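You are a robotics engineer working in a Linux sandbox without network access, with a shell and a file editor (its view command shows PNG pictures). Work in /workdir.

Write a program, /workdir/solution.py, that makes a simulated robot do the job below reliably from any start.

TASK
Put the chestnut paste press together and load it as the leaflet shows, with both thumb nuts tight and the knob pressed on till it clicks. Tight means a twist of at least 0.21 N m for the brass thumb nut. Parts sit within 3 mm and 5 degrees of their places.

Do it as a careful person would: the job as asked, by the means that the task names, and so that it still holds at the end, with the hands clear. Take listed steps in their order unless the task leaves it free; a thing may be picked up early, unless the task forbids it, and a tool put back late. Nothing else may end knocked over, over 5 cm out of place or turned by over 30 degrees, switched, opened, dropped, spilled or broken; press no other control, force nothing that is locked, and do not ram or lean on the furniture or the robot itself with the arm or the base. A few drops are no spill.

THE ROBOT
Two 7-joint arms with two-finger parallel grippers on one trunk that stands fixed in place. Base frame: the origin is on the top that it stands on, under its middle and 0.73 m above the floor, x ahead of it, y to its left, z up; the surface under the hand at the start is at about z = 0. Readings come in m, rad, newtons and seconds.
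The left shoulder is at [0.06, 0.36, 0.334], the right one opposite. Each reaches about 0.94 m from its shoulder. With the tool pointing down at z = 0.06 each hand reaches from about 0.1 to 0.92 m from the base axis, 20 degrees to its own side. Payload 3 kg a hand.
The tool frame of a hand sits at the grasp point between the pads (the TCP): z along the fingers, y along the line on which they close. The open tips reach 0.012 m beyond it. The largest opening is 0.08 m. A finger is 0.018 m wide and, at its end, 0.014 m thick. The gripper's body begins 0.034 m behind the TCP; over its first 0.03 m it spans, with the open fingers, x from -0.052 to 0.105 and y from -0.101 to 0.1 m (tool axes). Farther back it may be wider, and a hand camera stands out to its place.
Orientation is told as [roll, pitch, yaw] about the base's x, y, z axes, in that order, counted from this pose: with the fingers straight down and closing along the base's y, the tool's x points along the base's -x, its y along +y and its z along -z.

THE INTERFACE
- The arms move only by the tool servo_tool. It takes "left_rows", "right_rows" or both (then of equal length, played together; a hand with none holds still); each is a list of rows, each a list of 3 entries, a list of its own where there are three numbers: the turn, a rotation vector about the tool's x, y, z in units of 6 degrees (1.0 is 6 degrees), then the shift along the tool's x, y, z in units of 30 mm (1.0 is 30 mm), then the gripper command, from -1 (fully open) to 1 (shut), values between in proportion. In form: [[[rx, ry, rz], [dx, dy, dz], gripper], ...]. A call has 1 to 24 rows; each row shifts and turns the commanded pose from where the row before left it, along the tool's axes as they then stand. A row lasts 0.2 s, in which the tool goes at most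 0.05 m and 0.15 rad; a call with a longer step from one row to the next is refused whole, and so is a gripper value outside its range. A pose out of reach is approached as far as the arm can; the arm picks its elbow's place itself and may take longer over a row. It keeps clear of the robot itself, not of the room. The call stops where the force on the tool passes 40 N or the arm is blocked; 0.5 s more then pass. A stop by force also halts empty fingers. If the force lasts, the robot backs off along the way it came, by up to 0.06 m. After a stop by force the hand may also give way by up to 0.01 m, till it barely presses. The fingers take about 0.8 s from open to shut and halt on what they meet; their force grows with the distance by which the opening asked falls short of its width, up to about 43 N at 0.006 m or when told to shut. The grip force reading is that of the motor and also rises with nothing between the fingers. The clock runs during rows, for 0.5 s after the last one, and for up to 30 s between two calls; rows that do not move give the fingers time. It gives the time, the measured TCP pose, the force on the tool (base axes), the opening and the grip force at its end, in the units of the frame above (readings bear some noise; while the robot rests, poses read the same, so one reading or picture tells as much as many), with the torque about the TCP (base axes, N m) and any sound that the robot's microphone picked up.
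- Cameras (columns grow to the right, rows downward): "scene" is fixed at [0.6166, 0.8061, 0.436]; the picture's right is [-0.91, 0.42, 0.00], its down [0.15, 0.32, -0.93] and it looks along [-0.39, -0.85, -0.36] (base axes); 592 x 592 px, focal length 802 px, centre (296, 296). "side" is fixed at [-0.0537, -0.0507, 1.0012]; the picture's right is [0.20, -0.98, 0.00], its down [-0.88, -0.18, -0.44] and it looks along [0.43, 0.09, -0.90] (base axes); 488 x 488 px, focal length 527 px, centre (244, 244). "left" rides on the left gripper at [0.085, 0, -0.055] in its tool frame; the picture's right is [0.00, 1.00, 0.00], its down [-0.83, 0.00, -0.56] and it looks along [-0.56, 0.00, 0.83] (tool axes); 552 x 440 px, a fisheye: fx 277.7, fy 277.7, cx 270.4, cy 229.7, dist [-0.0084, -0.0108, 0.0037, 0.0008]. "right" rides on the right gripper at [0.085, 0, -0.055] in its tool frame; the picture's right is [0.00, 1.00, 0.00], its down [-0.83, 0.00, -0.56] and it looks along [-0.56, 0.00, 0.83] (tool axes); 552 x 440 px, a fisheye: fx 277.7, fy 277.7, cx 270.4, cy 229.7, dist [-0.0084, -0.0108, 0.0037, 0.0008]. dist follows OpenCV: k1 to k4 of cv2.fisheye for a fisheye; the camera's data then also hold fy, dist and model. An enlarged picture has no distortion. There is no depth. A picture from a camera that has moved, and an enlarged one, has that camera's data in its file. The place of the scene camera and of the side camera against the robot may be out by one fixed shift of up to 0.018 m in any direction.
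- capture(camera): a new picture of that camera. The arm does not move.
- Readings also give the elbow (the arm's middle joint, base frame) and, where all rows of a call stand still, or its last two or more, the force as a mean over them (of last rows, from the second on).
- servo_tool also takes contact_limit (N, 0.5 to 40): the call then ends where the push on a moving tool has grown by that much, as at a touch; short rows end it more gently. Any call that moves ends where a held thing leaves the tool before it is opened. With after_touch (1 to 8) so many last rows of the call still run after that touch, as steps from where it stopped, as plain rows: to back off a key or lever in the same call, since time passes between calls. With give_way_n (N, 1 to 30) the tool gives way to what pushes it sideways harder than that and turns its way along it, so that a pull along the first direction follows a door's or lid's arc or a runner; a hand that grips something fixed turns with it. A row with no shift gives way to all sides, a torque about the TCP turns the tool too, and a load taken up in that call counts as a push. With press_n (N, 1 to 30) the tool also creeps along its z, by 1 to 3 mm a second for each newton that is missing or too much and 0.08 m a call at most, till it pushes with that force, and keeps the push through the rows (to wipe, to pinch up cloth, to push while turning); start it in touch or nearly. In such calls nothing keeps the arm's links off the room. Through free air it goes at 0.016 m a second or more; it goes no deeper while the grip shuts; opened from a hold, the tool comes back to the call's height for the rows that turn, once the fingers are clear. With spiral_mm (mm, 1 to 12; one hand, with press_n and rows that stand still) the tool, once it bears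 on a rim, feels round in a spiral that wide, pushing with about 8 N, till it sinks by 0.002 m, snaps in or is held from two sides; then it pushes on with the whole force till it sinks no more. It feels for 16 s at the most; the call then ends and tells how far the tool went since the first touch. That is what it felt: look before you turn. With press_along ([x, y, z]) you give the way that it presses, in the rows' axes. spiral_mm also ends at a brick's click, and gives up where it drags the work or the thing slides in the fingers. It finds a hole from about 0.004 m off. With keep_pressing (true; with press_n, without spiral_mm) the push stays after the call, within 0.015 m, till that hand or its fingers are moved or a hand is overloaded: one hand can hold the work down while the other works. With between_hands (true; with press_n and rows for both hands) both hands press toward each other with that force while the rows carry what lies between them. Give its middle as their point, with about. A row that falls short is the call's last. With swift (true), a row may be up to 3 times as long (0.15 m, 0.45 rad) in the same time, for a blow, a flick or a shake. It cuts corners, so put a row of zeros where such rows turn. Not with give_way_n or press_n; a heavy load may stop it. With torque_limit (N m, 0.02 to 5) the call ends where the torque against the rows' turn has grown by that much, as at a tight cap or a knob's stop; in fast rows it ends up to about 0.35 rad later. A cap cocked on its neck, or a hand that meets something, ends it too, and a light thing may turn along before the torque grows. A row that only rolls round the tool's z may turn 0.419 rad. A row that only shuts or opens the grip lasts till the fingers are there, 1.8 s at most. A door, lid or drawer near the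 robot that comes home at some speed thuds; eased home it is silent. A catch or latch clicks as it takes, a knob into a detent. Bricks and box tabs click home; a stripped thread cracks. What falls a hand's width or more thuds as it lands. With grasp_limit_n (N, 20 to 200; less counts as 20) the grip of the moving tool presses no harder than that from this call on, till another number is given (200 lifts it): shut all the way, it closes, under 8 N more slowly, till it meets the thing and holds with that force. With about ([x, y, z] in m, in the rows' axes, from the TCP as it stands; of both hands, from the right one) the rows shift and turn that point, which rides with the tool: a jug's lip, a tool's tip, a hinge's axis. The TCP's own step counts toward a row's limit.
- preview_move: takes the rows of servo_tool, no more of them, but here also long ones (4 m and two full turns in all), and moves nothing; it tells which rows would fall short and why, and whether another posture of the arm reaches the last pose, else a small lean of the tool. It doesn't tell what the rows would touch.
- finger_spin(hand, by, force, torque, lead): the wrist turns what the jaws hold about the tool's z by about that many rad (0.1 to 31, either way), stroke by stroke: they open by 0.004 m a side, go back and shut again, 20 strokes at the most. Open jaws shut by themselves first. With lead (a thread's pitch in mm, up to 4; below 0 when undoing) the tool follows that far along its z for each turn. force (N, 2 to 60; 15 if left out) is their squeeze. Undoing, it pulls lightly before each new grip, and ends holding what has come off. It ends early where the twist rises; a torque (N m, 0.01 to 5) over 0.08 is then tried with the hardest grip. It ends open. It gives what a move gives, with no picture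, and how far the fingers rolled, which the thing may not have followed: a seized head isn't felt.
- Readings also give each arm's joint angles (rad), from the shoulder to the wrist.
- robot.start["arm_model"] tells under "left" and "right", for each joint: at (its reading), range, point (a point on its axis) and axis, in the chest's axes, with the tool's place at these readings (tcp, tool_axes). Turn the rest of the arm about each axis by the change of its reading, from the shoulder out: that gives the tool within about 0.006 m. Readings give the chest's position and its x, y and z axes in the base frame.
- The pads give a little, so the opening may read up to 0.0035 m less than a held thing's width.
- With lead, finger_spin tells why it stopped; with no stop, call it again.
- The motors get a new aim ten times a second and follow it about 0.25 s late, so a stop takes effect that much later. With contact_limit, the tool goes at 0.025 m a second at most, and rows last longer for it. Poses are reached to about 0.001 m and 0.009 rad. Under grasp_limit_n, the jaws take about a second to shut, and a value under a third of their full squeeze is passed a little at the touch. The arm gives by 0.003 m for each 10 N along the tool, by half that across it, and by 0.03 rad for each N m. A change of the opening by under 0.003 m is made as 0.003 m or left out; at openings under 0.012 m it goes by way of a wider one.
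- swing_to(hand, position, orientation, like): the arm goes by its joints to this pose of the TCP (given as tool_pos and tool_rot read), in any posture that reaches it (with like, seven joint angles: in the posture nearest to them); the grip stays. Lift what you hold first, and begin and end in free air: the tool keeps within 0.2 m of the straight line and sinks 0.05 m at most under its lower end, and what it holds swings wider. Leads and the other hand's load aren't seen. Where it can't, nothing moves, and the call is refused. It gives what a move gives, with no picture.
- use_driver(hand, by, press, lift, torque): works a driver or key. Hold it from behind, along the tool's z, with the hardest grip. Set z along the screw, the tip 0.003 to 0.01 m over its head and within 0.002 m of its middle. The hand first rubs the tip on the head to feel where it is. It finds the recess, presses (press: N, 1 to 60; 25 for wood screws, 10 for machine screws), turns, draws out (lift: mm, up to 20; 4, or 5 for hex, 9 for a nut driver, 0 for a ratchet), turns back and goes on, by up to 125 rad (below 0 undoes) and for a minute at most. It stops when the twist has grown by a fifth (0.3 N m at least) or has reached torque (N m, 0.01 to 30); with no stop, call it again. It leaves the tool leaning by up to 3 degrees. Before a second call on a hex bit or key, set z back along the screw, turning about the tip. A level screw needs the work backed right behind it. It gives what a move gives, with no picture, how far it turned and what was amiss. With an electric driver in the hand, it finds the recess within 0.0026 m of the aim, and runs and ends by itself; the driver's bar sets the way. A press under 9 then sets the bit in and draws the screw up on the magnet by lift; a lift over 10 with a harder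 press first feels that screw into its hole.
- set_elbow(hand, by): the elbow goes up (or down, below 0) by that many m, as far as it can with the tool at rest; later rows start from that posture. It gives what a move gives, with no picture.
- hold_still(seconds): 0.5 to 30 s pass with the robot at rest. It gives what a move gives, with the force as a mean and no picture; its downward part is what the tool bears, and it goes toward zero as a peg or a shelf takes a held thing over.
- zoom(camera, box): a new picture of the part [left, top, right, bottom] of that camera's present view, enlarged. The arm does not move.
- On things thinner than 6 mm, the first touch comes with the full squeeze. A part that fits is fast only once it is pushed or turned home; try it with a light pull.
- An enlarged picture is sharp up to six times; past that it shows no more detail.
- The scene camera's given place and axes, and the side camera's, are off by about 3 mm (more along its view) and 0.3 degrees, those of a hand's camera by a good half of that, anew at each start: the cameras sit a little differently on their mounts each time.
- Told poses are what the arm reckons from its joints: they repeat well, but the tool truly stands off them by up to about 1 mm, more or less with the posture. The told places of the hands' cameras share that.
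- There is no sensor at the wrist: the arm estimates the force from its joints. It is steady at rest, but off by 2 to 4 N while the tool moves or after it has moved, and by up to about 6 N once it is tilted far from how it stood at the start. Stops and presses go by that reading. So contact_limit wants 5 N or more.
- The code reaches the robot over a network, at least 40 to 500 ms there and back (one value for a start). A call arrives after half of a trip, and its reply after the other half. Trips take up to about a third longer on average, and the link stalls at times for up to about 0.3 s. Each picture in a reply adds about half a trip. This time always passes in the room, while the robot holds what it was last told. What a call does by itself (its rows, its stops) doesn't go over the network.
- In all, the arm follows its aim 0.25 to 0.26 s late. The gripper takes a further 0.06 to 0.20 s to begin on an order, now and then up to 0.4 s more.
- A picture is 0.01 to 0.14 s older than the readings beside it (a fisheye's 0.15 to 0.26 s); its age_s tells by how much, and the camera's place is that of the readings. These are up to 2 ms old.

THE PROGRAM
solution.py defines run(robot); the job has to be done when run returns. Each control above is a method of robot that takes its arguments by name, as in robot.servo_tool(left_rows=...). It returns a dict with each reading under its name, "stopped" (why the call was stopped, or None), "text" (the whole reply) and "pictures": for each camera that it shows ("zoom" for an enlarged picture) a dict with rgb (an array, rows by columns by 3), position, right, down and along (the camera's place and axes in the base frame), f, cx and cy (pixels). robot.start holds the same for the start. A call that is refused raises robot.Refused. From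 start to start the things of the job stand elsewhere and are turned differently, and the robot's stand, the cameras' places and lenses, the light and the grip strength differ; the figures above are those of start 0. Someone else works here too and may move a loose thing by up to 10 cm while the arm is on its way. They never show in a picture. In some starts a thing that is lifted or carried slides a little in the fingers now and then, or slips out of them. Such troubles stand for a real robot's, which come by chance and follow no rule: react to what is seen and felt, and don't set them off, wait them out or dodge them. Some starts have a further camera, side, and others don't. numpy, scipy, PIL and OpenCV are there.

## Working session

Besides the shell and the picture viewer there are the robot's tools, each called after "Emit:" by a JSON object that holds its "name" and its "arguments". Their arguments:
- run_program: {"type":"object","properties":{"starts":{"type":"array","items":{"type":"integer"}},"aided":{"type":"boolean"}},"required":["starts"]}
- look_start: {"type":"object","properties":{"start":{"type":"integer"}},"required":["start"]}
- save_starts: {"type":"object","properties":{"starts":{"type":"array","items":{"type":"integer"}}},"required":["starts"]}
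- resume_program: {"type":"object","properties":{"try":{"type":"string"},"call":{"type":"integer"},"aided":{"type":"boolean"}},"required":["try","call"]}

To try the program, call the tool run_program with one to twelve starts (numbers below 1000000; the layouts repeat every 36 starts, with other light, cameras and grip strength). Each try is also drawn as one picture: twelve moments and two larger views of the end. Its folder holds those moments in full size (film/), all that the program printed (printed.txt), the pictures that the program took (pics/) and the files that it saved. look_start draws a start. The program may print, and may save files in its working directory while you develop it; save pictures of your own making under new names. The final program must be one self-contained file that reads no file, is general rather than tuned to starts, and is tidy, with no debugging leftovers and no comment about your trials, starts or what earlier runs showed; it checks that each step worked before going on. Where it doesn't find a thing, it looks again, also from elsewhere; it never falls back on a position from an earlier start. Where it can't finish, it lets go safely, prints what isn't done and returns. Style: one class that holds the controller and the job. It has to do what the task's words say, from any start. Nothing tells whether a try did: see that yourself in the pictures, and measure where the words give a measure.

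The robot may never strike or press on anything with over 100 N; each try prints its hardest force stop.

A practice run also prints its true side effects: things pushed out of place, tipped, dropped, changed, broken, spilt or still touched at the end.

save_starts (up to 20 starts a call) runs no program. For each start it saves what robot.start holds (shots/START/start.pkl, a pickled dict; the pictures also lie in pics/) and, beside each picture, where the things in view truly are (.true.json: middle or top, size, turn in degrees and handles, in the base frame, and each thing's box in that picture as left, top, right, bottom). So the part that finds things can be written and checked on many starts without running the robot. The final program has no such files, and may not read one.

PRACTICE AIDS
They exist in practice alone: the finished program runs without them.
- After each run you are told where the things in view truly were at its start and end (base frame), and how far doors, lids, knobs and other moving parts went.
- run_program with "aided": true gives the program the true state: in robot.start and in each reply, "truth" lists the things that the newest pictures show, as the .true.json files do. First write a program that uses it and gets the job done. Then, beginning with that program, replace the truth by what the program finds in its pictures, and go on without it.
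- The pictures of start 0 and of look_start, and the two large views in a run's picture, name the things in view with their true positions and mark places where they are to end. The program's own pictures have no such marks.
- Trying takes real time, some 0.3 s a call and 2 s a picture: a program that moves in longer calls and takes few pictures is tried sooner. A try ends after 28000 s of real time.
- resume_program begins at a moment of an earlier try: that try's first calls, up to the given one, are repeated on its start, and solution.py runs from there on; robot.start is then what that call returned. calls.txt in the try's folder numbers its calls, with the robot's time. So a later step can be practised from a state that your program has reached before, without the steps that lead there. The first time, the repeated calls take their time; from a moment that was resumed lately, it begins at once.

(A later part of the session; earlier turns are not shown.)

```bash
cd /workdir && cat src/c_parts.py src/g_plan.py
```

```text
# ----------------------------------------------------------------------------------------------
# The parts of the press
# ----------------------------------------------------------------------------------------------

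POST = 62
POST_TOP = 178
FALLEN = 30 * DEG
UPSIDE_DOWN = 150 * DEG


def line_edge(start, end):
    """An edge is a row of points, each followed by the direction in which the edge runs there."""
    start, way = np.array(start, float), np.subtract(end, start)
    count = int(norm(way) / 1.5) + 1
    return np.c_[start + np.outer(np.arange(count) + 0.5, way / count), np.tile(unit(way), (count, 1))]


def rim_edge(x, radius, z):
    points = circle(radius, count=int(3 * radius) + 10)
    return np.c_[points + (x, 0, z), np.cross((0, 0, 1), unit(points))]


def slab_edges(a, b, corner, top):
    edges = []
    for z in (0, top):
        for side in (-1, 1):
            edges.append(line_edge((corner - a, side * b, z), (a - corner, side * b, z)))
            edges.append(line_edge((side * a, corner - b, z), (side * a, b - corner, z)))
    return edges


def tubes_of(x, outline):
    """A turned body as a stack of tubes: x, inner and outer radius, underside and top."""
    corners = np.array(outline, float)
    (r0, z0), (r1, z1) = corners.T, np.roll(corners, 1, 0).T
    levels = np.unique(np.r_[z0, *(np.arange(min(a, b), max(a, b), 2.5)
                                   for a, b in zip(z0[r0 != r1], z1[r0 != r1]))])
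    tubes = []
    for low, high in zip(levels, levels[1:]):
        z = (low + high) / 2
        cut = (z0 < z) != (z1 < z)
        radii = r0[cut] + (r1 - r0)[cut] * (z - z0[cut]) / (z1 - z0)[cut]
        tubes.append((x, radii.min(), radii.max(), low, high))
    return tubes


def shape(*lathes, slab=None, holes=()):
    """Turned bodies (x, outline as (radius, z) corners) and a slab with round holes (x, radius).

    A slab is (half length, half width, corner radius, thickness).
    """
    rims = [(x, r, z) for x, outline in lathes for r, z in outline if r]
    rims += [(x, r, z) for x, r in holes for z in (0, slab[3])]
    creases = np.vstack([rim_edge(*rim) for rim in rims] + (slab_edges(*slab) if slab else []))
    poles = [(x, 0, z) for x, outline in lathes for r, z in outline if not r]
    return Record(lathes=lathes, slab=slab, holes=holes, creases=creases, corners=np.vstack([creases[:, :3], *poles]),
                  tubes=np.array([tube for lathe in lathes for tube in tubes_of(*lathe)]).reshape(-1, 5),
                  height=max(z for _, _, z in rims) if slab else max(z for _, z in lathes[0][1]),
                  radius=np.hypot(*slab[:2]) if slab else max(r for _, r, _ in rims))


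def turned_part(*outline):
    return shape((0, outline))


POST_OUTLINE = ((0, 18), (7.9, 18), (7.9, 62), (3.95, 62), (3.95, 176.8), (2.8, 178), (0, 178))
SHAPES = {
    "base": shape((-POST, POST_OUTLINE), (POST, POST_OUTLINE),
                  (0, ((23.8, 18), (27.3, 18), (27.3, 23.5), (23.8, 23.5))), slab=(94.9, 54.8, 12, 18)),
    "cup": turned_part((0, 0), (20.7, 0), (27.1, 21), (25.6, 21), (0, 3)),
    "shelf": shape(slab=(77.9, 27.95, 0, 8), holes=((-POST, 4.9), (0, 18.6), (POST, 4.9))),
    "die": turned_part((0, 0), (17.5, 0), (17.5, 8.5), (27.1, 8.5), (27.1, 15.5), (26.5, 16), (19.6, 16),
                       (19.6, 26.6), (18.4, 30), (0, 30)),
    "ring": turned_part((20.85, 0), (26.5, 0), (26.95, 0.5), (26.95, 6.5), (26.5, 7), (20.85, 7),
                        (20.05, 6.2), (20.05, 0.8)),
    "barrel": turned_part((20.35, 0), (24.7, 0), (24.7, 50), (20.35, 50)),
    "paste": turned_part((0, 0), (17.1, 0), (18.4, 1.3), (18.4, 34), (17.4, 35), (0, 35)),
    "piston": turned_part((0, 0), (19.1, 0), (19.5, 0.7), (19.5, 11.3), (18.7, 12.2), (6.05, 12.2),
                          (6.05, 75.1), (4, 75.1), (4, 84), (3, 85), (0, 85)),
    "sleeve": turned_part((4.6, 0), (8.5, 0), (9, 0.5), (9, 81.5), (8.5, 82), (5.45, 82), (4.6, 81.15)),
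    "bar": shape(slab=(77.9, 16.9, 0, 10), holes=((-POST, 4.8), (0, 10.6), (POST, 4.8))),
    "bush": turned_part((6.6, 0), (9.65, 0), (9.65, 10.3), (15, 10.3), (15, 17.5), (14.5, 18), (7.25, 18),
                        (6.6, 17.35)),
    "nut": turned_part((4.3, 0), (7.9, 0), (7.9, 4.4), (13.95, 4.4), (13.95, 13.5), (13.45, 14), (5.15, 14),
                       (4.3, 13.2)),
    "knob": turned_part((0, 0), (12.9, 0), (12.9, 11.6), (19, 11.6), (19, 19), (17.7, 21.5), (0, 25)),
}

# The foot of the robot's pole and the bracket on it, which may hide a part.
SHAPES["foot"] = shape((17, ((0, -66), (55, -66), (55, -11), (0, -11))), slab=(93, 30, 0, 43))
POLE_FOOT = Record(kind="foot", pose=frame((-17, 0, 66)))

# The edges of the robot's own wide open pads, by which each hand camera is set right.
PAD_LINES = [((8.95, 42.5, 9.9), (8.8, 53.2, 10.3)), ((8.6, 49.5, 9.5), (8.9, 49.4, -3.4)),
             ((8.8, 54.2, 9.1), (9, 54.25, -3.4)), ((7.5, 48, -5.45), (-6.7, 48, -5.4)),
             ((-8.3, 47.2, -5.3), (-8.9, 42.4, -4.8))]
SHAPES["pads"] = Record(lathes=(), tubes=(), slab=None, creases=np.vstack(
    [line_edge(*np.multiply(line, (1, side, 1))) for line in PAD_LINES for side in (1, -1)]))


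def leaflet_step(kind, seat, gates, width, tip, at=0, spots=((0, 0),), short=0):
    """One step of the leaflet.

    The part ends with its underside at the height seat, at the distance at along the line of the
    posts. On the way down it has to pass the gates, each a part that guides it and the height at
    which they meet. It is gripped across width at one of the spots, with the finger tips tip above
    its underside, and is let go short of its seat where the hand cannot follow it all the way.
    """
    return Record(kind=kind, seat=seat, gates=gates, width=width, tip=tip, at=at, spots=spots,
                  short=short)


ON_POSTS = [("base", POST_TOP)]
LEAFLET = [
    leaflet_step("cup", 18, [("base", 23.5)], 54, 7.5),
    leaflet_step("shelf", 62, ON_POSTS, 11.7, 1.5, spots=((0, -22.15), (0, 22.15))),
    leaflet_step("die", 62, [("shelf", 70)], 39, 17),
    leaflet_step("ring", 78, [("die", 92)], 7, 2.5, spots=((0, -23.2), (0, 23.2)), short=12.5),
    leaflet_step("barrel", 85, [("die", 92)], 49.2, 33),
    leaflet_step("paste", 92, [("barrel", 135)], 36.8, 25, short=20),
    leaflet_step("piston", 127, [("barrel", 135)], 12, 57, short=1),
    leaflet_step("sleeve", 70, ON_POSTS, 18, 71, at=-POST),
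    leaflet_step("sleeve", 70, ON_POSTS, 18, 71, at=POST),
    leaflet_step("bar", 152, [("base", 212), *ON_POSTS], 34, 2, spots=((-42, 0), (42, 0))),
    leaflet_step("bush", 152, [("piston", 212), ("piston", 202), ("bar", 162)], 30, 10.5, short=7),
    leaflet_step("nut", 162, ON_POSTS, 28, 3, at=-POST, short=6),
    leaflet_step("nut", 162, ON_POSTS, 28, 3, at=POST, short=6),
    leaflet_step("knob", 203, [("piston", 212)], 38, 5, short=2),
]

# Where a part may be gripped that lies on its side or stands on its head: a height on its axis, and its width there.
SIDE_GRIPS = {"cup": [(16, 54)], "die": [(14, 54)], "barrel": [(34, 49.2)], "paste": [(22, 36.8)],
              "piston": [(62, 12), (45, 12), (28, 12)], "sleeve": [(68, 18), (45, 18)], "bush": [(13, 30)],
              "nut": [(10, 28)], "knob": [(15, 38)]}
HEAD_GRIPS = {"cup": [(16, 53)], "die": [(12, 54)], "bush": [(10, 30)], "nut": [(7, 28)], "knob": [(15, 38)]}


def bounds(body, margin):
    """Points around a body."""
    form = SHAPES[body.kind]
    if form.slab:
        a, b = np.add(form.slab[:2], margin)
        outline = box_skin((-a, a, -b, b, 0, 0), 15)
    else:
        outline = circle(form.radius + margin, count=12)
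    return apply(body.pose, np.vstack([outline, outline + (0, 0, form.height)]))


def corners_of(kind, pose):
    return apply(pose, SHAPES[kind].corners)


def resting(kind, lean, yaw):
    """The pose of a part that rests on the table at a lean, with its middle above the origin."""
    pose = frame(rotation=spin(2, yaw) @ spin(1, lean))
    x, y, _ = apply(pose, (0, 0, SHAPES[kind].height / 2))
    return shifted(pose, (-x, -y, -corners_of(kind, pose)[:, 2].min()))


def levelled(pose):
    return upright(pose[:3, 3] * (1, 1, 0), yaw_of(pose))


def seated(step, base):
    return Record(kind=step.kind, pose=base @ frame((step.at, 0, step.seat)))


def moved_press(press, base):
    """The parts of a press, each in the middle of its seat, with the base in a pose."""
    base = nearest_alike("base", base, press[0].pose)
    return [Record(kind="base", pose=base)] + [seated(step, base) for step in LEAFLET[:len(press) - 1]]


def nearest_alike(kind, pose, other):
    return min(alike(kind, pose), key=lambda pose: norm(turn_between(other, pose)))


def alike(kind, pose):
    """The poses that a part's symmetry makes the same."""
    form = SHAPES[kind]
    flips = kind in ("barrel", "paste", "sleeve") and lean_of(pose) > FALLEN
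    ends = [pose] + [pose @ frame((0, 0, form.height), FINGERS_DOWN)] * int(flips)
    return [end @ upright((0, 0, 0), yaw * DEG) for end in ends for yaw in range(0, 360, 180 if form.slab else 10)]




# ----------------------------------------------------------------------------------------------
# Planning
# ----------------------------------------------------------------------------------------------

TILTS = np.array([0, 12, -12, 24, -24, -30, 36, -36, 48, 54, 60]) * DEG
RELAY_COST = 7
EASY_REACH = (300, 690)
DRAG_LEVER = 200
DRAG_GRIP = leaflet_step("sleeve", 70, ON_POSTS, 18, 16)
WAYPOINTS = [(-0.5, 2.5), (-0.05, 2.05), (-0.5, 1.5)]
FALLEN_TILTS = np.array([0, -12, 12, -24, 24, -30, -36, 36, 48, 60]) * DEG


def grasp_of(step, spot, tilt):
    """The tool's pose in the frame of the part that it holds."""
    axes = tool_axes(0, tilt)
    reach = 6 * abs(np.cos(tilt)) + 9 * abs(np.sin(tilt))
    height = step.tip + (reach if abs(tilt) < 130 * DEG else -reach)
    return frame((*spot, height) - (FINGER_TIP - 6) * axes[:, 2], axes)


def turns_of(part):
    """Ways to grip a fallen part and put it down turned towards upright or, failing that, as it lies.
    Where the hand can't follow it down to the table, it is let go a little above."""
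    form, lean, ways = SHAPES[part.kind], lean_of(part.pose), []
    steady = np.arctan2(form.tubes[0, 2], form.height / 2)
    grips = HEAD_GRIPS[part.kind] if lean > UPSIDE_DOWN else SIDE_GRIPS[part.kind]
    for (height, width), tilt, side in product(grips, FALLEN_TILTS, (1, -1)):
        lying, axes = resting(part.kind, -side * lean, 0), tool_axes(0, tilt)
        tool = frame(apply(lying, (0, 0, height)) - 5 * axes[:, 2], axes)
        sag = max(2.5 - apply(tool, hand_skin(width)[len(HAND_SKIN):])[:, 2].min(), 0)
        hold = Record(width=width, grasp=inverse(lying) @ raised(tool, sag), picks={})
        for left in {max(lean - turn * DEG, 0) for turn in (125, 105, 90, 75)} | {lean}:
            rest = resting(part.kind, -side * left, 0)
            drop = max(2.4 - apply(rest @ hold.grasp, hand_skin(width))[:, 2].min(), 0)
            cost = 50 if left == lean else (12 * left + drop / 4) / steady
            if drop < 30:
                ways.append(Record(hold=hold, rest=raised(rest, drop), cost=cost + 3 * abs(tilt)))
    return sorted(ways, key=lambda way: way.cost)


def tilt_cost(tilt, at_press):
    """A hand that is tilted far sees badly how its load stands over the press."""
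    return 12 * abs(tilt) + 55 * max(abs(tilt) - 12 * DEG, 0) * at_press


def fits_hand(kind, grasp):
    """Whether a part that is held in a grasp leaves the body of the hand free."""
    form, points = SHAPES[kind], apply(grasp, HAND_SKIN)
    within = (abs(points[:, :2]) < form.slab[:2]).all(1) if form.slab else norm(points[:, :2]) < form.radius
    return not (within & (abs(points[:, 2] - form.height / 2) < form.height / 2 + 3)).any()


def grasp_on(part, grasp):
    """The tool's pose for a grasp of a part, leaving aside a slight lean of the part."""
    if lean_of(part.pose) > 4 * DEG:
        return part.pose @ grasp
    return frame(apply(part.pose, grasp[:3, 3]), spin(2, yaw_of(part.pose)) @ grasp[:3, :3])


def waiting_angle(hand, poses):
    """The angle at which an arm waits so that its shoulder housing is out of the way of some poses."""
    x, y = min((pose[:2, 3] - shoulder(hand)[:2] for pose in poses), key=norm)
    away = np.arctan2(SIDES[hand] * y, x) - np.pi
    return PARKED[0] if np.hypot(x, y) > 340 else round(float(np.clip(away, -2.8, -1.3)), 1)


def arm_is_clear(maps, hand, joints):
    """Whether forearm and wrist touch nothing, and the bulge at their side nothing in the room."""
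    elbow, wrist, lower = limbs(hand, joints)
    spine = np.vstack([np.linspace(elbow, wrist, 9), apply(forward(hand, joints), [(0, 0, -207)])])
    bulge = wrist + FOREARM_BULGE * (1, SIDES[hand], 1) @ (lower @ spin(2, SIDES[hand] * joints[4])).T
    under = maps.arm[cell_of(bulge)]
    return ((maps.arm[cell_of(spine)] < spine[:, 2] - 62).all() and from_pole(spine).min() > 100
            and ((under < bulge[:, 2] - 58) | np.isin(under, IDLE_ARM_TOPS)).all())


def descent_to(maps, hand, tool, skin, crest):
    """The postures in which an arm goes down to a pose from the height crest, and their cost; None
    if it can't."""
    points = apply(tool, skin)
    room, out = clearance(maps, points - (0, 0, 0.8)), way_out(maps.brink, points)
    if room > 0 and out.any():
        room = min(room, clearance(maps, points + (0, 0, 55)), clearance(maps, points + out + (0, 0, 20)))
    if room < 2:
        return None
    line, worst = [None], norm(out) / 30
    for rise in np.linspace(0, max(crest - tool[2, 3], 30), 5):
        joints, strain = easiest_posture(hand, shifted(tool, out * (rise > 0) + (0, 0, rise)), line[-1])
        if joints is None or not arm_is_clear(maps, hand, joints):
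            return None
        line.append(joints)
        worst = max(worst, strain)
    if not arm_is_clear(maps, hand, nearest_posture(hand, tool, line[-1])):
        return None
    return Record(hand=hand, tool=tool, low=line[1], high=line[-1], cost=worst + 20 / room)


def free_roll(maps, hand, joints, skin):
    """How far the tool can roll back and forth from a posture without touching anything."""
    pose, ends = forward(hand, joints), []
    for way in (-0.1, 0.1):
        roll = 0
        while (way * SIDES[hand] * (joints[6] + SIDES[hand] * roll - np.mean([JOINT_LOW[6], JOINT_HIGH[6]])) < 0.23
               and clearance(maps, apply(pose @ upright((0, 0, 0), roll + way), skin)) >= 4):
            roll += way
        ends.append(roll)
    return ends


def swing_room(maps, hand, start, goal, skin):
    """The clearance of a swing between two postures, with some height to spare; -1 if the arm touches."""
    line = np.linspace(start, goal, 5 + int(abs(goal - start).max() / 0.08))
    if not all(arm_is_clear(maps, hand, joints) for joints in line[1:-1:2]):
        return -1
    return min(clearance(maps, apply(raised(forward(hand, joints), -25), skin)) for joints in line)


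def stray(hand, start, goal):
    """How far the tool leaves the straight line in a swing."""
    path = np.array([forward(hand, joints)[:3, 3] for joints in np.linspace(start, goal, 9)])
    return norm(path - np.linspace(path[0], path[-1], 9)).max()


def route(maps, hand, start, goal, skin):
    """The shortest chain of swings to a posture that keeps clear of the room; empty if there is none.
    What is too close to something at the start only has to get no closer."""
    if swing_room(maps, hand, start, start, skin) < 0:
        points = apply(raised(forward(hand, start), -25), skin)
        skin = skin[[clearance(maps, point[None]) >= 6 for point in points]]
    stops = [start, goal] + [np.array([q1, q2, 0, q4, 0, np.pi - q2 - q4, q7])
                             for q1 in np.arange(-1.6, 1.3, 0.4) for q2, q4 in WAYPOINTS
                             for q7 in np.linspace(start[6], goal[6], 3)]
    ends = min(swing_room(maps, hand, joints, joints, skin) for joints in (start, goal))
    for needed in np.unique(np.clip((30, 10, 4), 0, max(ends, 0)))[::-1]:
        queue, reached = [(0, 0, [0])], set()
        while queue:
            _, length, chain = heappop(queue)
            here = chain[-1]
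            if here in reached or (here and swing_room(maps, hand, stops[chain[-2]], stops[here], skin) < needed):
                continue
            if here == 1:
                return [stops[index] for index in chain[1:]]
            reached.add(here)
            for index, joints in enumerate(stops):
                longer = length + 1 + norm(joints - stops[here])
                if index not in reached:
                    heappush(queue, (longer + norm(goal - joints) + (index != 1), longer, chain + [index]))
    return []


def dragged(base, at, way):
    """The poses that the base goes through as one of its posts is pulled along a straight way."""
    poses, count = [base], int(norm(way) / 10)
    for _ in range(count):
        shift = way @ poses[-1][:3, :3] / count
        poses.append(poses[-1] @ upright(shift + (at, 0, 0), np.sign(at) * shift[1] / DRAG_LEVER) @ frame((-at, 0, 0)))
    return poses


def crampedness(base):
    """How far the posts stand from where a hand works with ease; past 1, hardly any can."""
    posts = apply(base, [(-POST, 0, 0), (POST, 0, 0)])
    spans = np.array([norm((posts - shoulder(hand))[:, :2]) for hand in SIDES])
    return np.maximum((EASY_REACH[0] - spans) / 25, (spans - EASY_REACH[1]) / 62).min(0).max(initial=0)


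def free_places(kind, taken, tall):
    """Poses in which a part can stand on the table, well clear of the cells that are taken. Those
    come first that lie between the arms and away from the tall cells."""
    crowded = grown(taken, 12)
    places = lattice((150, 480, 0), 30) + (390, 0, 0)
    rank = norm((places - (400, 0, 0)) * (1.5, 1, 0)) - 2 * np.minimum(distances(tall)[cell_of(places)], 150)
    poses = [upright(place, yaw * DEG) for place in places[rank.argsort()]
             for yaw in (range(0, 180, 30) if SHAPES[kind].slab else [0])]
    a, b = SHAPES[kind].slab[:2] if SHAPES[kind].slab else [SHAPES[kind].radius + 10] * 2
    cover = box_skin((-a, a, -b, b, 0, 0), 8)
    return [pose for pose in poses if not crowded[cell_of(apply(pose, cover))].any()]
```

```bash
cd /workdir && cat dev/falltest.py dev/plantest2.py dev/plantest3.py dev/at.py dev/trace.py dev/build.sh dev/par.sh
```

```text
from plantest3 import *
CASES=[('sleeve',90),('piston',100),('barrel',90),('paste',90),('die',120),('bush',62),('nut',90),('knob',62),('cup',180),('die',180),('bush',180),('nut',180),('knob',180)]
if __name__=='__main__':
  for seed in map(int,sys.argv[1:]):
    rng=np.random.default_rng(seed)
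    for kind,lean in CASES:
        st=rng.choice([3,4,5,6,7,8,9,10,12,14,17]);s=first(st);k=[x.kind for x in LEAFLET].index(kind)
        s.to_do=LEAFLET[k:];s.press=moved_press([s.press[0]]*(k+1),s.press[0].pose);s.loose=[p for p in s.loose if p.kind in[x.kind for x in s.to_do]]
        p=next(p for p in s.loose if p.kind==kind);x0=p.pose[:3,3]*(1,1,0)
        H=np.maximum(s.room.heights,robot_heights())
        for q in s.loose+s.press:
            if q is not p:stamp_part(H,q.kind,q.pose)
        while True:
            p.pose=shifted(resting(kind,lean*DEG,rng.uniform(0,6.28)),x0+np.r_[rng.normal(0,60,2),0])
            if not H[cell_of(corners_of(kind,p.pose))].any():break
        t=time.time();pl=s.plan(LEAFLET[k],p);tl=lambda T:np.arctan2(T[2,0],-T[2,2])/DEG
        o=''
        if pl.cost<np.inf:
            s.r='';s.w=pl.step.width+12;s.load=None;s.use(pl.pick.hand,pl.angle);s.swing(pl.pick.high);s.loose=[q for q in s.loose if q is not p];s.load=Record(part=p,grasp=pl.put.grasp);s.swing(pl.put.high)
            o=f"{tl(pl.pick.tool):.0f}>{tl(pl.put.tool):.0f} L{lean_of(pl.put.stance)/DEG:.0f} d{corners_of(kind,pl.put.stance)[:,2].min():.0f} {s.r}"
        else:o=f'{st} {p.pose[:2,3].round()}'
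        print(f"{kind}{lean} {pl.cost:.0f} {o} {time.time()-t:.0f}s",end='; ',flush=True)
    print()
# offline: true layouts -> plan all steps and routes
import sys;sys.path.insert(0,'/workdir/dev')
from lib import *
exec(open('/workdir/src/h_job.py').read())
class Fake(Job):
    def __init__(s,st):
        T=layout(st);s.doubts=[];s.shunned=[];s.way=None;s.hand='left';s.load=None;s.to_do=list(LEAFLET);s.Q={h:PARKED for h in SIDES};s.r=''
        B=[Record(kind=NAMES[t['name']],pose=tpose(t)) for t in T if t['name'] in NAMES];s.press=[b for b in B if b.kind=='base'];s.loose=[b for b in B if b.kind!='base'];s.press[0].pose=levelled(s.press[0].pose);s.unseen=None
        H=np.zeros(MAP_SIZE,np.float32);stamp(H,np.array([(x,y) for x in(710,990) for y in(-990,990)]),2000)
        L=[t for t in T if t['name']=='press leaflet'];c=np.array(L[0]['centre'])*1000 if L else np.array([590,s.press[0].pose[1,3]+30,0])
        for k in range(0,170,5):stamp(H,np.array([(x,c[1]+y) for x in(c[0]-96+k-8,900) for y in(-215,215)]),min(8+k*1.65,280))
        bare=H==0
        for b in B:
            if b.kind in('shelf','bar','sleeve'):bare&=~footprint(b,25)
        s.room=Record(heights=H,bare=bare,brink=651,holders=np.zeros(MAP_SIZE,bool))
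    def joints(s,h=None):return s.Q[h or s.hand]
    def opening(s,h=None):return s.w
    def swing(s,q):
        s.r+=str(len(route(s.maps(s.hand),s.hand,s.joints(),q,s.skin())) or 'X')
        s.Q[s.hand]=q;return True
if __name__=='__main__':
  for st in map(int,sys.argv[1:]):
    s=Fake(st);t0=time.time();print(st,end=': ')
    for step in LEAFLET:
        for k in range(3):
            p=min((s.plan(step,part) for part in s.loose if part.kind==step.kind),key=lambda p:p.cost)
            if p.cost==np.inf:print(step.kind,'NONE',end=', ');part=next(q for q in s.loose if q.kind==step.kind);s.loose=[q for q in s.loose if q is not part];break
            h=p.pick.hand;part=p.part;s.r='';s.w=step.width+12;s.load=None;s.use(h,p.angle);s.swing(p.pick.high);s.loose=[q for q in s.loose if q is not part]
            s.load=Record(part=part,grasp=p.put.grasp);s.swing(p.put.high);s.load=None
            if p.cost>13 or 'X' in s.r:print(f"{step.kind} {h[0]}{lean_of(p.pick.tool@frame(rotation=FINGERS_DOWN))/DEG:.0f} {p.pick.cost:.0f}+{p.put.cost:.0f}{'' if p.final else 'R'} [{s.r}]",end=', ')
            if p.final:break
            part.pose=p.put.stance;s.loose.append(part)
        part.pose=s.seat_of(step);s.press.append(part);s.to_do.pop(0)
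    print('%.0fs'%(time.time()-t0),flush=True)
# offline on real surveyed rooms
from at import *
def first(st):
    if os.path.exists(f'/workdir/dev/room{st}.pkl'):s=Fake(1);s.__dict__.update(pickle.load(open(f'/workdir/dev/room{st}.pkl','rb')));return s
    return Fake(st)
def rehearse(s,until=None,limit=13):
    for step in list(s.to_do):
        if step.kind==until:return
        for k in range(8):
            parts=[part for part in s.loose if part.kind==step.kind]
            p=min((s.plan(step,part) for part in parts),key=lambda p:p.cost);part=parts[0]
            if p.cost==np.inf or crampedness(s.press[0].pose)>1:
                t0=time.time()
                p=s.plan_room(step,parts[0],s.tracks()+s.clearings(parts[0])*int(p.cost==np.inf)) or p;print(f'ROOM({step.kind},{time.time()-t0:.0f}s)',end=' ')
                if p.cost==np.inf:print(step.kind,'NONE',part.pose[:2,3].round(),end=', ');s.loose=[q for q in s.loose if q is not part];break
            h=p.pick.hand;s.r='';s.w=step.width+12;s.load=None;s.use(h,p.angle);s.swing(p.pick.high)
            if not p.part:
                print(f"drag {h[0]}{lean_of(p.pick.tool@frame(rotation=FINGERS_DOWN))/DEG:.0f} {p.cost:.0f} {p.way[:2].round()} -> {p.end[:2,3].round()} {yaw_of(p.end)/DEG:.0f} [{s.r}]",end=', ');s.press=moved_press(s.press,p.end);continue
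            part=p.part;s.loose=[q for q in s.loose if q is not part]
            s.load=Record(part=part,grasp=p.put.grasp);s.swing(p.put.high);s.load=None
            if p.cost>limit or 'X' in s.r or part.kind!=step.kind:print(f"{part.kind} {h[0]}{lean_of(p.pick.tool@frame(rotation=FINGERS_DOWN))/DEG:.0f} {p.pick.cost:.0f}+{p.put.cost:.0f}{'' if p.final else 'R'} [{s.r}]",end=', ')
            if p.final:break
            part.pose=p.put.stance;s.loose.append(part)
        part.pose=s.seat_of(step);s.press.append(part);s.to_do.pop(0)
def picture(s):
    H=np.maximum(s.room.heights,robot_heights())
    for p in s.loose+s.press:stamp_part(H,p.kind,p.pose)
    return cv2.applyColorMap((np.sqrt(np.clip(H,0,300)/300)*255).astype(np.uint8),cv2.COLORMAP_TURBO)[100:530,150:900][::-1,::-1,::-1].copy()
if __name__=='__main__':
  for st in map(int,sys.argv[1:]):
    s=first(st%100);t0=time.time();print(st,end=': ')
    if st>=100:
        rng=np.random.default_rng(st);P=[p for p in s.loose if p.kind not in('shelf','bar','sleeve')];X=[p.pose[:2,3].copy() for p in P]
        for p,i in zip(P,rng.permutation(len(P))):p.pose=p.pose.copy();p.pose[:2,3]=X[i]
    rehearse(s,limit=13 if st<100 else 35);print('%.0fs'%(time.time()-t0),flush=True)
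import sys;sys.path.insert(0,'/workdir/dev')
from plantest2 import *
from rep import state,rundir
import pickle
def raw(run):
    f=open(rundir(run)+'/replies.pkl','rb');R=[]
    while True:
        try:R.append(pickle.load(f))
        except EOFError:break
    return [x for x in R if not isinstance(x[2],str)]
def at(run,n):
    s=Fake(1);s.__dict__.update(state(run,n))
    r=next(x[2] for x in raw(run)[n::-1] if 't' in x[2])
    s.Q={h:np.array(r[h+'_joint angles']) for h in SIDES};s.to_do=LEAFLET[len(LEAFLET)-len(s.to_do):];return s
def resurvey(run,n):
    """views of the survey that ended at call n, with the present code"""
    from rep import replies,pic
    s=at(run,n);R=replies(run);wide=[];close=[]
    for i in range(n,0,-1):
        if R[i][0]=='capture':
            s.hand=R[i][1]['camera'];s.w=80
            for L,j in((wide,i),(close,i+1)):p=pic(R[j][2]);v=s.view(p);v.raw=p['rgb'];L.append(v)
            if len(wide)==6:break
    return s,wide,close
def shot(run,n,s=None):
    """view of call n"""
    from rep import replies,pic
    R=replies(run)
    if s is None:s=at(run,max(k for k in (int(f.split('state')[-1][:-2]) for f in glob.glob(rundir(run)+'/state*.z')) if k<=n))
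    s.hand=R[n][1]['camera'];s.w=1000*next(x[2][s.hand+'_opening'] for x in R[n::-1] if s.hand+'_opening' in x[2]);p=pic(R[n][2]);v=s.view(p);v.raw=p['rgb'];return s,v


# ======================= development tracer =======================
import zlib as _z, base64 as _b, pickle as _pk, time as _tm, os as _os, sys as _sys
np.set_printoptions(suppress=True, precision=1, linewidth=200)
_NAMES={'press base':'base','catch cup':'cup','barrel shelf':'shelf','perforated die':'die','red seal ring':'ring','clear barrel':'barrel','chestnut paste roll':'paste','piston':'piston','long sleeve':'sleeve','top bar':'bar','guide bush':'bush','brass thumb nut':'nut','round knob':'knob'}
_print=print
def print(*a,echo=True):
    if echo or OFFLINE:_print(*[str(x)[:150] for x in a],flush=True)
    if not OFFLINE:
        with open('trace.txt','a') as f:_print(*a,file=f)
class _Rec:
    def __init__(s,robot,n=0):
        s.r=robot;s.Refused=robot.Refused;s.start=robot.start;s.n=n;s.truth=[];s.f=open('replies.pkl','wb') if not OFFLINE else None;s.keep('start',{},robot.start)
    def keep(s,name,kw,r):
        if isinstance(r,dict) and r.get('pictures'):s.truth=r.get('truth') or []
        if s.f:
            if isinstance(r,dict):
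                r={k:v for k,v in r.items() if k!='arm_model'}
                r['pictures']={k:{**p,'rgb':None} for k,p in (r.get('pictures') or {}).items()};r.pop('text',None)
            _pk.dump((name,kw,r),s.f);s.f.flush()
    def __getattr__(s,name):
        def call(**kw):
            try:r=getattr(s.r,name)(**kw)
            except s.Refused as e:s.keep(name,kw,str(e));print('   REFUSED',name,str(e)[:200],echo=False);raise
            s.n+=1;s.keep(name,kw,r);return r
        return call
class Traced(Job):
    def say(s,*a): print(f"#{s.robot.n} {s.readings['t']:.0f}s",*a,echo=False)
    def true(s,body):
        c=apply(body.pose,(0,0,SHAPES[body.kind].height/2));T=[t for t in s.robot.truth if _NAMES.get(t['name'])==body.kind]
        if not T:return None,None
        t=min(T,key=lambda t:norm(np.array(t['centre'])*1000-c));return c-np.array(t['centre'])*1000,t
    def err(s,body):
        e,t=s.true(body)
        if e is None:return ''
        y=f" dyaw {(yaw_of(body.pose)/DEG-t['yaw']+90)%180-90:.1f}" if SHAPES[body.kind].slab else ''
        return f"ERR {body.kind} {e@s.pose()[:3,:3]*(1,1,-1)} lean {lean_of(body.pose)/DEG:.1f}/{t['tilt']}{y}"
    def command(s,name,**kw):
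        try:return super().command(name,**kw)
        finally:
            r=s.readings;f=_sys._getframe(1);names=[]
            while f and f.f_code.co_name not in('carry_out','run'):
                if f.f_code.co_name not in('play','<genexpr>','glide','lift','command'):names.append(f.f_code.co_name)
                f=f.f_back
            names=[n for i,n in enumerate(names) if n not in names[:i]]
            s.say('  .',s.hand[0],'<'.join(names[:2]),s.pose()[:3,3],f"u={s.underside():.1f}" if s.load else '',f"w={s.opening():.1f}",'F',np.array(r[s.hand+'_contact_force']),f"tq {r[s.hand+'_wrist_torque'][2]}" if 'roll' in names else '',('STOP '+r['stopped'][r['stopped'].find(':')+1:][:60]) if r['stopped'] else '',('HEARD '+str(r['heard'])) if r.get('heard') else '')
    def survey(s):
        t=_tm.process_time();super().survey()
        s.say('SURVEY cpu %.0f'%(_tm.process_time()-t),'base',s.press[0].pose[:2,3],round(yaw_of(s.press[0].pose)/DEG),' '.join(f"{p.kind}({p.pose[0,3]:.0f},{p.pose[1,3]:.0f}{'' if lean_of(p.pose)<.07 else ',L%.0f'%(lean_of(p.pose)/DEG)}):{p.likeness:.2f}" for p in s.loose))
    def plan_room(s,step,part,options):
        t=_tm.process_time();Traced.quiet=True;p=super().plan_room(step,part,options);Traced.quiet=False
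        s.say('PLAN ROOM',None if not p else p.part.kind if p.part else f"drag {p.pick.hand} {p.pick.tool[:3,3]} {p.pick.tool[:3,2]} by {p.way} to {p.end[:2,3]} {yaw_of(p.end)/DEG:.0f}",'cpu %.0f'%(_tm.process_time()-t));return p
    def plan(s,step,part,reserved=False):
        t=_tm.process_time();p=super().plan(step,part,reserved)
        if getattr(Traced,'quiet',0):return p
        s.say('PLAN',step.kind,'cost %.1f'%p.cost,'' if p.cost==np.inf else f"{p.pick.hand} tilt {lean_of(p.pick.tool@frame(rotation=FINGERS_DOWN))/DEG:.0f} pick {p.pick.cost:.1f} put {p.put.cost:.1f} {'' if p.final else 'RELAY'+str(p.put.stance[:2,3])}",'cpu %.0f'%(_tm.process_time()-t));return p
    def carry_out(s,step):
        s.say('=====',step.kind)
        if s.robot.f:open(f'state{s.robot.n}.z','wb').write(_z.compress(_pk.dumps((s.robot.n,{k:v for k,v in s.__dict__.items() if k not in('robot','readings','last','survey','free_hand','get_ready')}))))
        if len(LEAFLET)-len(s.to_do)>=ONLY:raise _Enough()
        return super().carry_out(step)
    def advance(s):
        try:return super().advance()
        except Exception as e:
            if not isinstance(e,(RuntimeError,s.robot.Refused)):
                import traceback;print('BUG',traceback.format_exc(),echo=False);print('BUG')
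            raise
    def hover(s,way):
        ok=super().hover(way)
        s.say('  . hover ok' if ok else 'HOVER refused',s.hand[0],way.tool[:3,3],'%.1f'%way.cost,way.high,way.low)
        return ok
    def look_at(s,points):
        s.last=super().look_at(points);return s.last
    def sight_part(s,part):
        p0=part.pose.copy()
        try:super().sight_part(part)
        finally:s.say('PART',part.kind,'moved',part.pose[:3,3]-p0[:3,3],'like %.2f'%likeness([s.last],part,[o for o in s.loose+s.press if o is not part]),s.err(part))
    def sight_load(s,view,others):
        g=s.load.grasp.copy();s.kept=Record(kind=s.load.part.kind,pose=view.tool@inverse(g));before=s.err(s.kept)
        try:s.kept=super().sight_load(view,others);return s.kept
        finally:s.say('LOAD',s.kept.kind,'change',(inverse(s.load.grasp)-inverse(g))[:3,3],turn_between(g,s.load.grasp)/DEG,'sup %.2f'%support(view,[s.kept],others),s.err(s.kept),'| prior',before[4:])
    def sight_press(s,points,reach):
        p0=s.press[0].pose.copy()
        try:super().sight_press(points,reach)
        finally:
            g=next(p for p in s.press if p.kind==s.load.step.gates[0][0]);a,b=s.true(s.kept)[0],s.true(g)[0]
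            s.say('PRESS',reach,'moved',s.press[0].pose[:3,3]-p0[:3,3],'%.1f'%((yaw_of(s.press[0].pose)-yaw_of(p0))/DEG),'sup %.2f'%support(s.last,s.press,[s.kept]),s.err(g),'' if a is None or b is None else f"REL {(a-b)@s.pose()[:3,:3]}")
    def sight_seat(s,step):
        p=super().sight_seat(step)
        s.say('SEAT',step.kind,*(('sup %.2f'%p.support,'off',p.pose[:3,3]-s.seat_of(step)[:3,3],s.err(p)) if p else ['NONE']));return p
RESUME=None
ONLY=99
class _Enough(BaseException):pass
OFFLINE=False
def run(robot):
    if RESUME:
        n,state=_pk.loads(_z.decompress(_b.b64decode(RESUME)));job=Traced.__new__(Traced);job.__dict__.update(state);job.robot=_Rec(robot,n);job.readings=robot.start
        job.to_do=LEAFLET[len(LEAFLET)-len(job.to_do):];job.get_ready=lambda:None
    else:job=Traced(_Rec(robot))
    try:job.run()
    except _Enough:pass
    job.say('END cpu %.0f'%_tm.process_time())
#!/bin/bash
cd /workdir
if [ "$1" = final ]; then cat src/*.py > solution.py; else cat src/*.py dev/trace.py > solution.py; fi
if [ -n "$2" ]; then python3 -c "
import base64,sys
s=open('solution.py').read();open('solution.py','w').write(s.replace('RESUME=None','RESUME=%r'%base64.b64encode(open('$2','rb').read())))"; fi
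python3 -c "compile(open('solution.py').read(),'s','exec')"
#!/bin/bash
export OMP_NUM_THREADS=1 OPENBLAS_NUM_THREADS=1
cd /workdir/dev; python3 $1 $2 > /tmp/a.txt 2>&1 & python3 $1 $3 > /tmp/b.txt 2>&1; wait; cat /tmp/a.txt /tmp/b.txt
```

```bash
cd /workdir && cat src/a_geom.py src/b_kin.py src/d_room.py
```

```text
"""Assembles and loads the chestnut paste press, in the order of its leaflet.

Lengths are in millimetres and angles in radians; a pose is a 4 x 4 matrix in the base frame.
"""
from copy import copy
from functools import lru_cache
from heapq import heappop, heappush
from itertools import product
from types import SimpleNamespace as Record

import cv2
import numpy as np
from scipy.spatial.transform import Rotation

DEG = np.pi / 180


# ----------------------------------------------------------------------------------------------
# Poses
# ----------------------------------------------------------------------------------------------

def spin(axis, angle):
    """Rotation matrices about the x (0), y (1) or z (2) axis."""
    angle = np.asarray(angle, float)
    out = np.zeros(angle.shape + (3, 3))
    i, j = (axis + 1) % 3, (axis + 2) % 3
    out[..., axis, axis] = 1
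    out[..., i, i] = out[..., j, j] = np.cos(angle)
    out[..., j, i] = np.sin(angle)
    out[..., i, j] = -np.sin(angle)
    return out


def frame(position=(0, 0, 0), rotation=np.eye(3)):
    out = np.eye(4)
    out[:3, :3], out[:3, 3] = rotation, position
    return out


def upright(position, yaw=0.0):
    return frame(position, spin(2, yaw))


def shifted(pose, shift):
    return frame(pose[:3, 3] + shift, pose[:3, :3])


def raised(pose, height):
    return shifted(pose, (0, 0, height))


def apply(pose, points):
    return np.asarray(points) @ pose[:3, :3].T + pose[:3, 3]


def inverse(pose):
    return np.linalg.inv(pose)


def yaw_of(pose):
    return np.arctan2(pose[1, 0] - pose[0, 1], pose[0, 0] + pose[1, 1])


def lean_of(pose):
    return np.arccos(np.clip(pose[2, 2], -1, 1))


def turn_between(start, goal):
    """The rotation vector from one pose to another, in the first one's axes."""
    return Rotation.from_matrix(start[:3, :3].T @ goal[:3, :3]).as_rotvec()


def turned(vector):
    return Rotation.from_rotvec(vector).as_matrix()


def norm(vectors):
    return np.linalg.norm(vectors, axis=-1)


def unit(vectors):
    return vectors / (norm(vectors)[..., None] + 1e-12)


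def circle(radius, z=0, x=0, y=0, count=24):
    angles = (np.arange(count) + 0.5) * 2 * np.pi / count
    return np.c_[x + radius * np.cos(angles), y + radius * np.sin(angles), np.full(count, z)]


FINGERS_DOWN = np.diag([-1.0, 1.0, -1.0])


def tool_axes(yaw, tilt=0.0):
    """The tool turned about the vertical and tilted about the line on which its jaws close."""
    return spin(2, yaw) @ spin(1, tilt) @ FINGERS_DOWN


# ----------------------------------------------------------------------------------------------
# The robot's arms and hands
# ----------------------------------------------------------------------------------------------

SIDES = {"left": -1, "right": 1}
OTHER = {"left": "right", "right": "left"}
JOINT_LOW = np.array([-2.862, -1.728, -2.862, 0.105, -2.862, -0.576, -3.648])
JOINT_HIGH = np.array([2.862, 1.728, 2.862, 3.037, 2.862, 3.124, 2.077])
UPPER_ARM, FOREARM, HAND_LINK = np.array([[82.5, 0, 316], [-82.5, 0, 384], [-88, 0, 207]])
FOREARM_BULGE = np.array([(0, 80, 0), (0, 80, -60), (0, 70, -120)])
PARKED = np.array([-1.5, 0.2, 0, 0.6, 0, 2.34, 0])
READY = np.array([0, -0.5, 0, 2.5, 0, 1.14])
POLE = np.array([(-15, 0, 100), (-135, 0, 700)])
POLE_GAP = 160
FINGER_TIP = 12

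# The hand without fingers and camera, as boxes in the tool frame: (x from, to, y from, to, z from, to).
HAND_BOXES = [(-22, 22, -101, 101, -50, -33), (-31, 31, -101, 101, -105, -50),
              (-52, -27, -16, 16, -86, -44), (25, 85, -13, 13, -102, -60),
              (-44, 44, -22, 22, -190, -103), (-35, 35, -44, 44, -190, -145), (-35, 35, -92, 92, -145, -103)]
CAMERA_CUBE = frame((85, 0, -55), spin(1, -34 * DEG))


def shoulder(hand):
    return np.array([60.0, -360.0 * SIDES[hand], 334.0])


def limbs(hand, joints):
    """The places of the elbow and the wrist, and the forearm's axes, for one posture or many."""
    q1, q2, q3, q4 = np.transpose(joints)[:4]
    upper = spin(2, SIDES[hand] * q1) @ spin(1, q2) @ spin(2, SIDES[hand] * q3)
    lower = upper @ spin(1, q4)
    elbow = shoulder(hand) + upper @ UPPER_ARM
    return elbow, elbow + lower @ FOREARM, lower


def forward(hand, joints):
    """The tool's pose in a posture."""
    _, wrist, lower = limbs(hand, joints)
    last = lower @ spin(2, SIDES[hand] * joints[4]) @ spin(1, joints[5])
    return frame(wrist + last @ HAND_LINK, last @ spin(2, SIDES[hand] * joints[6]))


def from_pole(points):
    return norm(np.cross(points - POLE[0], unit(POLE[1] - POLE[0])))


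def postures(hand, pose):
    """All joint angles that reach a pose, for a fine sweep of the last joint."""
    side = SIDES[hand]
    q7 = np.linspace(JOINT_LOW[6], JOINT_HIGH[6], 500)
    last = pose[:3, :3] @ spin(2, -side * q7)
    reach = pose[:3, 3] - last @ HAND_LINK - shoulder(hand)
    local = np.einsum("nij,ni->nj", last, reach)
    a, b = norm(UPPER_ARM), norm(FOREARM)
    crook = np.arctan2(UPPER_ARM[0], UPPER_ARM[2]) - np.arctan2(FOREARM[0], FOREARM[2])
    with np.errstate(invalid="ignore"):
        q4 = np.arccos((norm(reach) ** 2 - a * a - b * b) / (2 * a * b)) + crook
        span = spin(1, -q4) @ UPPER_ARM + FOREARM
        spread = np.arccos(span[:, 2] / np.hypot(local[:, 0], local[:, 2]))
    found = []
    for q6 in np.arctan2(-local[:, 0], local[:, 2]) + np.array([spread, -spread]):
        fifth = last @ spin(1, -q6)
        seen = np.einsum("nij,ni->nj", fifth, reach) * span[:, :1]
        q5 = -np.arctan2(seen[:, 1], seen[:, 0])
        upper = fifth @ spin(2, -q5) @ spin(1, -q4)
        for k in (1, -1):
            found.append(np.c_[side * np.arctan2(k * upper[:, 1, 2], k * upper[:, 0, 2]),
                               k * np.arccos(np.clip(upper[:, 2, 2], -1, 1)),
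                               side * np.arctan2(k * upper[:, 2, 1], -k * upper[:, 2, 0]), q4,
                               side * q5, (q6 - JOINT_LOW[5]) % (2 * np.pi) + JOINT_LOW[5], q7])
    found = np.vstack(found)
    return found[((found > JOINT_LOW + 0.03) & (found < JOINT_HIGH - 0.03)).all(1)]


def easiest_posture(hand, pose, below=None):
    """The least strained joint angles for a pose, and their strain (infinite if there are none).

    Given a posture below, they are ones from which the arm can glide down to it. An arm with its
    elbow turned aside can't do that through the upright stand of its shoulder.
    """
    found = postures(hand, pose)
    found = found[(found[:, 1] > -1.25) & (abs(found[:, 2]) < 2.05) & (found[:, 3] > 0.6)]
    if below is None:
        found = found[abs(found[:, 2]) < 1.9]
    elif abs(below[2]) > 0.25 and below[1] > 0:
        found = found[(found[:, 1] > 0.15) & (abs(found - below).max(1) < 1.1)]
    else:
        found = found[abs(found - below).max(1) < 0.7]
    elbow, wrist, _ = limbs(hand, found)
    spare = from_pole(np.linspace(elbow, wrist, 7)).min(0, initial=np.inf) - POLE_GAP
    room = np.minimum(found - JOINT_LOW, JOINT_HIGH - found)
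    strain = (3 * np.exp(-room / 0.15).sum(1) + 3 * np.exp((0.6 - found[:, 3]) / 0.15) + 2 * np.exp(-abs(spare) / 8)
              + 1.5 * np.minimum(abs(found[:, 2]), found[:, 2] ** 2) + 0.7 * found[:, 4] ** 2)
    strain[spare < 0] = np.inf
    return (found[strain.argmin()], strain.min()) if np.isfinite(strain).any() else (None, np.inf)


def nearest_posture(hand, pose, joints):
    found = postures(hand, pose)
    return found[norm(found - joints).argmin()]


def box_skin(box, spacing=6):
    """Points on the surface of a box."""
    ticks = [np.linspace(low, high, int((high - low) / spacing) + 2)
             for low, high in zip(box[::2], box[1::2])]
    grid = np.stack(np.meshgrid(*ticks), -1).reshape(-1, 3)
    return grid[((grid == box[::2]) | (grid == box[1::2])).any(1)]


def finger_boxes(opening):
    gap = opening / 2
    one = [(-9, 9, gap, gap + 14, -6, FINGER_TIP), (-11, 11, gap + 2, gap + 20, -16, -6),
           (-11, 11, gap + 2, gap + 26, -34, -16)]
    return one + [(x0, x1, -y1, -y0, z0, z1) for x0, x1, y0, y1, z0, z1 in one]


HAND_SKIN = np.vstack([box_skin(box) for box in HAND_BOXES] + [apply(CAMERA_CUBE, box_skin((-15, 15) * 3))])


@lru_cache(64)
def hand_skin(opening):
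    return np.vstack([HAND_SKIN] + [box_skin(box, 4) for box in finger_boxes(opening)])


# ----------------------------------------------------------------------------------------------
# The room as a map of heights
# ----------------------------------------------------------------------------------------------

CELL = 2
MAP_CORNER = np.array([-300, -1000])
MAP_SIZE = (650, 1000)
MARGINS = (0, 2, 4, 6, 10, 14, 20, 30)
ROBOT_FRONT = 200
UNSEEN_FROM = 650
TALLEST = 280
HOLDER_TOP = 14
IDLE_ARM_TOPS = (420, 700)
LEAFLET_SLOPE = 1.65
SILL_DEPTH = 62
SILL_LEVELS = (205, 275)
CELLS = np.moveaxis(np.indices(MAP_SIZE + (1,)), 0, -1)[:, :, 0] * CELL + (*(MAP_CORNER + CELL / 2), 0)


def cell_middles(z):
    return CELLS + (0, 0, z)


def distances(mask):
    return CELL * cv2.distanceTransform((~mask).astype(np.uint8), cv2.DIST_L2, 5).clip(0, sum(MAP_SIZE))


def grown(mask, margin):
    return distances(mask) <= margin


def cell_of(points):
    index = ((points[..., :2] - MAP_CORNER) // CELL).astype(int)
    return np.clip(index[..., 0], 0, MAP_SIZE[0] - 1), np.clip(index[..., 1], 0, MAP_SIZE[1] - 1)


def stamp(heights, outline, top):
    """Raises the map to top within the convex hull of some points."""
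    corners = np.round(((outline[:, :2] - MAP_CORNER) / CELL - 0.5)[:, ::-1] * 16).astype(np.int32)
    patch = cv2.fillConvexPoly(np.zeros(MAP_SIZE, np.uint8), cv2.convexHull(corners), 1, shift=4)
    np.maximum(heights, top, out=heights, where=patch > 0)


def stamp_part(heights, kind, pose):
    form = SHAPES[kind]
    if lean_of(pose) > FALLEN:
        stamp(heights, corners_of(kind, pose), corners_of(kind, pose)[:, 2].max())
    if form.slab:
        a, b, _, top = form.slab
        corners = apply(pose, [(x, y, top) for x in (-a, a) for y in (-b, b)])
        stamp(heights, corners, corners[:, 2].max())
    for x, outline in form.lathes:
        for radius, z in outline:
            rim = apply(pose, circle(radius, z, x))
            stamp(heights, rim, rim[:, 2].max())


@lru_cache(None)
def robot_heights():
    """The robot's feet and the leaning pole between them, with the room that they are to be left."""
    heights = np.zeros(MAP_SIZE, np.float32)
    stamp(heights, circle(55), 62)
    stamp(heights, np.vstack([circle(12, 0, x, y) for x in (-88, 62) for y in (-18, 18)]), 110)
    for x, _, z in np.linspace(*POLE, 25):
        stamp(heights, np.vstack([circle(34, 0, x), circle(34, 0, -200)]), z + 25)
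    for hand in SIDES:
        x, y, _ = shoulder(hand)
        stamp(heights, np.vstack([circle(90, 0, x, y), circle(100, 0, x - 70, y)]), 140)
        stamp(heights, circle(90, 0, x, y), 400)
    return heights


def stamp_idle_arm(heights, hand, angle):
    """The shoulder housing and the upper arm of an arm that waits with its first joint at an angle."""
    x, y, _ = shoulder(hand)
    dx, dy, _ = spin(2, SIDES[hand] * angle) @ (0, 62, 0)
    stamp(heights, np.vstack([circle(92, 0, x + dx, y + dy), circle(92, 0, x - dx, y - dy)]), IDLE_ARM_TOPS[0])
    stamp(heights, circle(90, 0, x, y), IDLE_ARM_TOPS[1])


def widened(heights, margin):
    return cv2.dilate(heights, cv2.getStructuringElement(cv2.MORPH_ELLIPSE, (2 * (margin // CELL) + 1,) * 2))


def maps_of(heights, brink):
    """The map grown sideways: by each of the margins for the hand, and by the forearm's radius.
    From the brink on, a window sill overhangs the table; only the hand may pass under it."""
    hand = [np.maximum(heights, robot_heights())]
    for more in np.diff(MARGINS):
        hand.append(widened(hand[-1], more))
    solid = np.maximum(heights, np.float32(SILL_LEVELS[1]) * (CELLS[..., 0] > brink))
    return Record(hand=np.array(hand), arm=widened(widened(solid, 24), 24), brink=brink)


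def clearance(maps, points):
    """The widest of the margins that the points keep from everything; -1 if they touch."""
    i, j = cell_of(points)
    x, _, z = points.T
    to_sill = maps.brink - x[(z > SILL_LEVELS[0]) & (z < SILL_LEVELS[1])].max(initial=0)
    kept = int(((maps.hand[:, i, j] < z).all(1) & (MARGINS < to_sill)).sum())
    return MARGINS[kept - 1] if kept else -1


def way_out(brink, points):
    """The shift that brings points out from under the sill."""
    return np.array([min(brink - 15 - points[:, 0].max(), 0), 0, 0])
```

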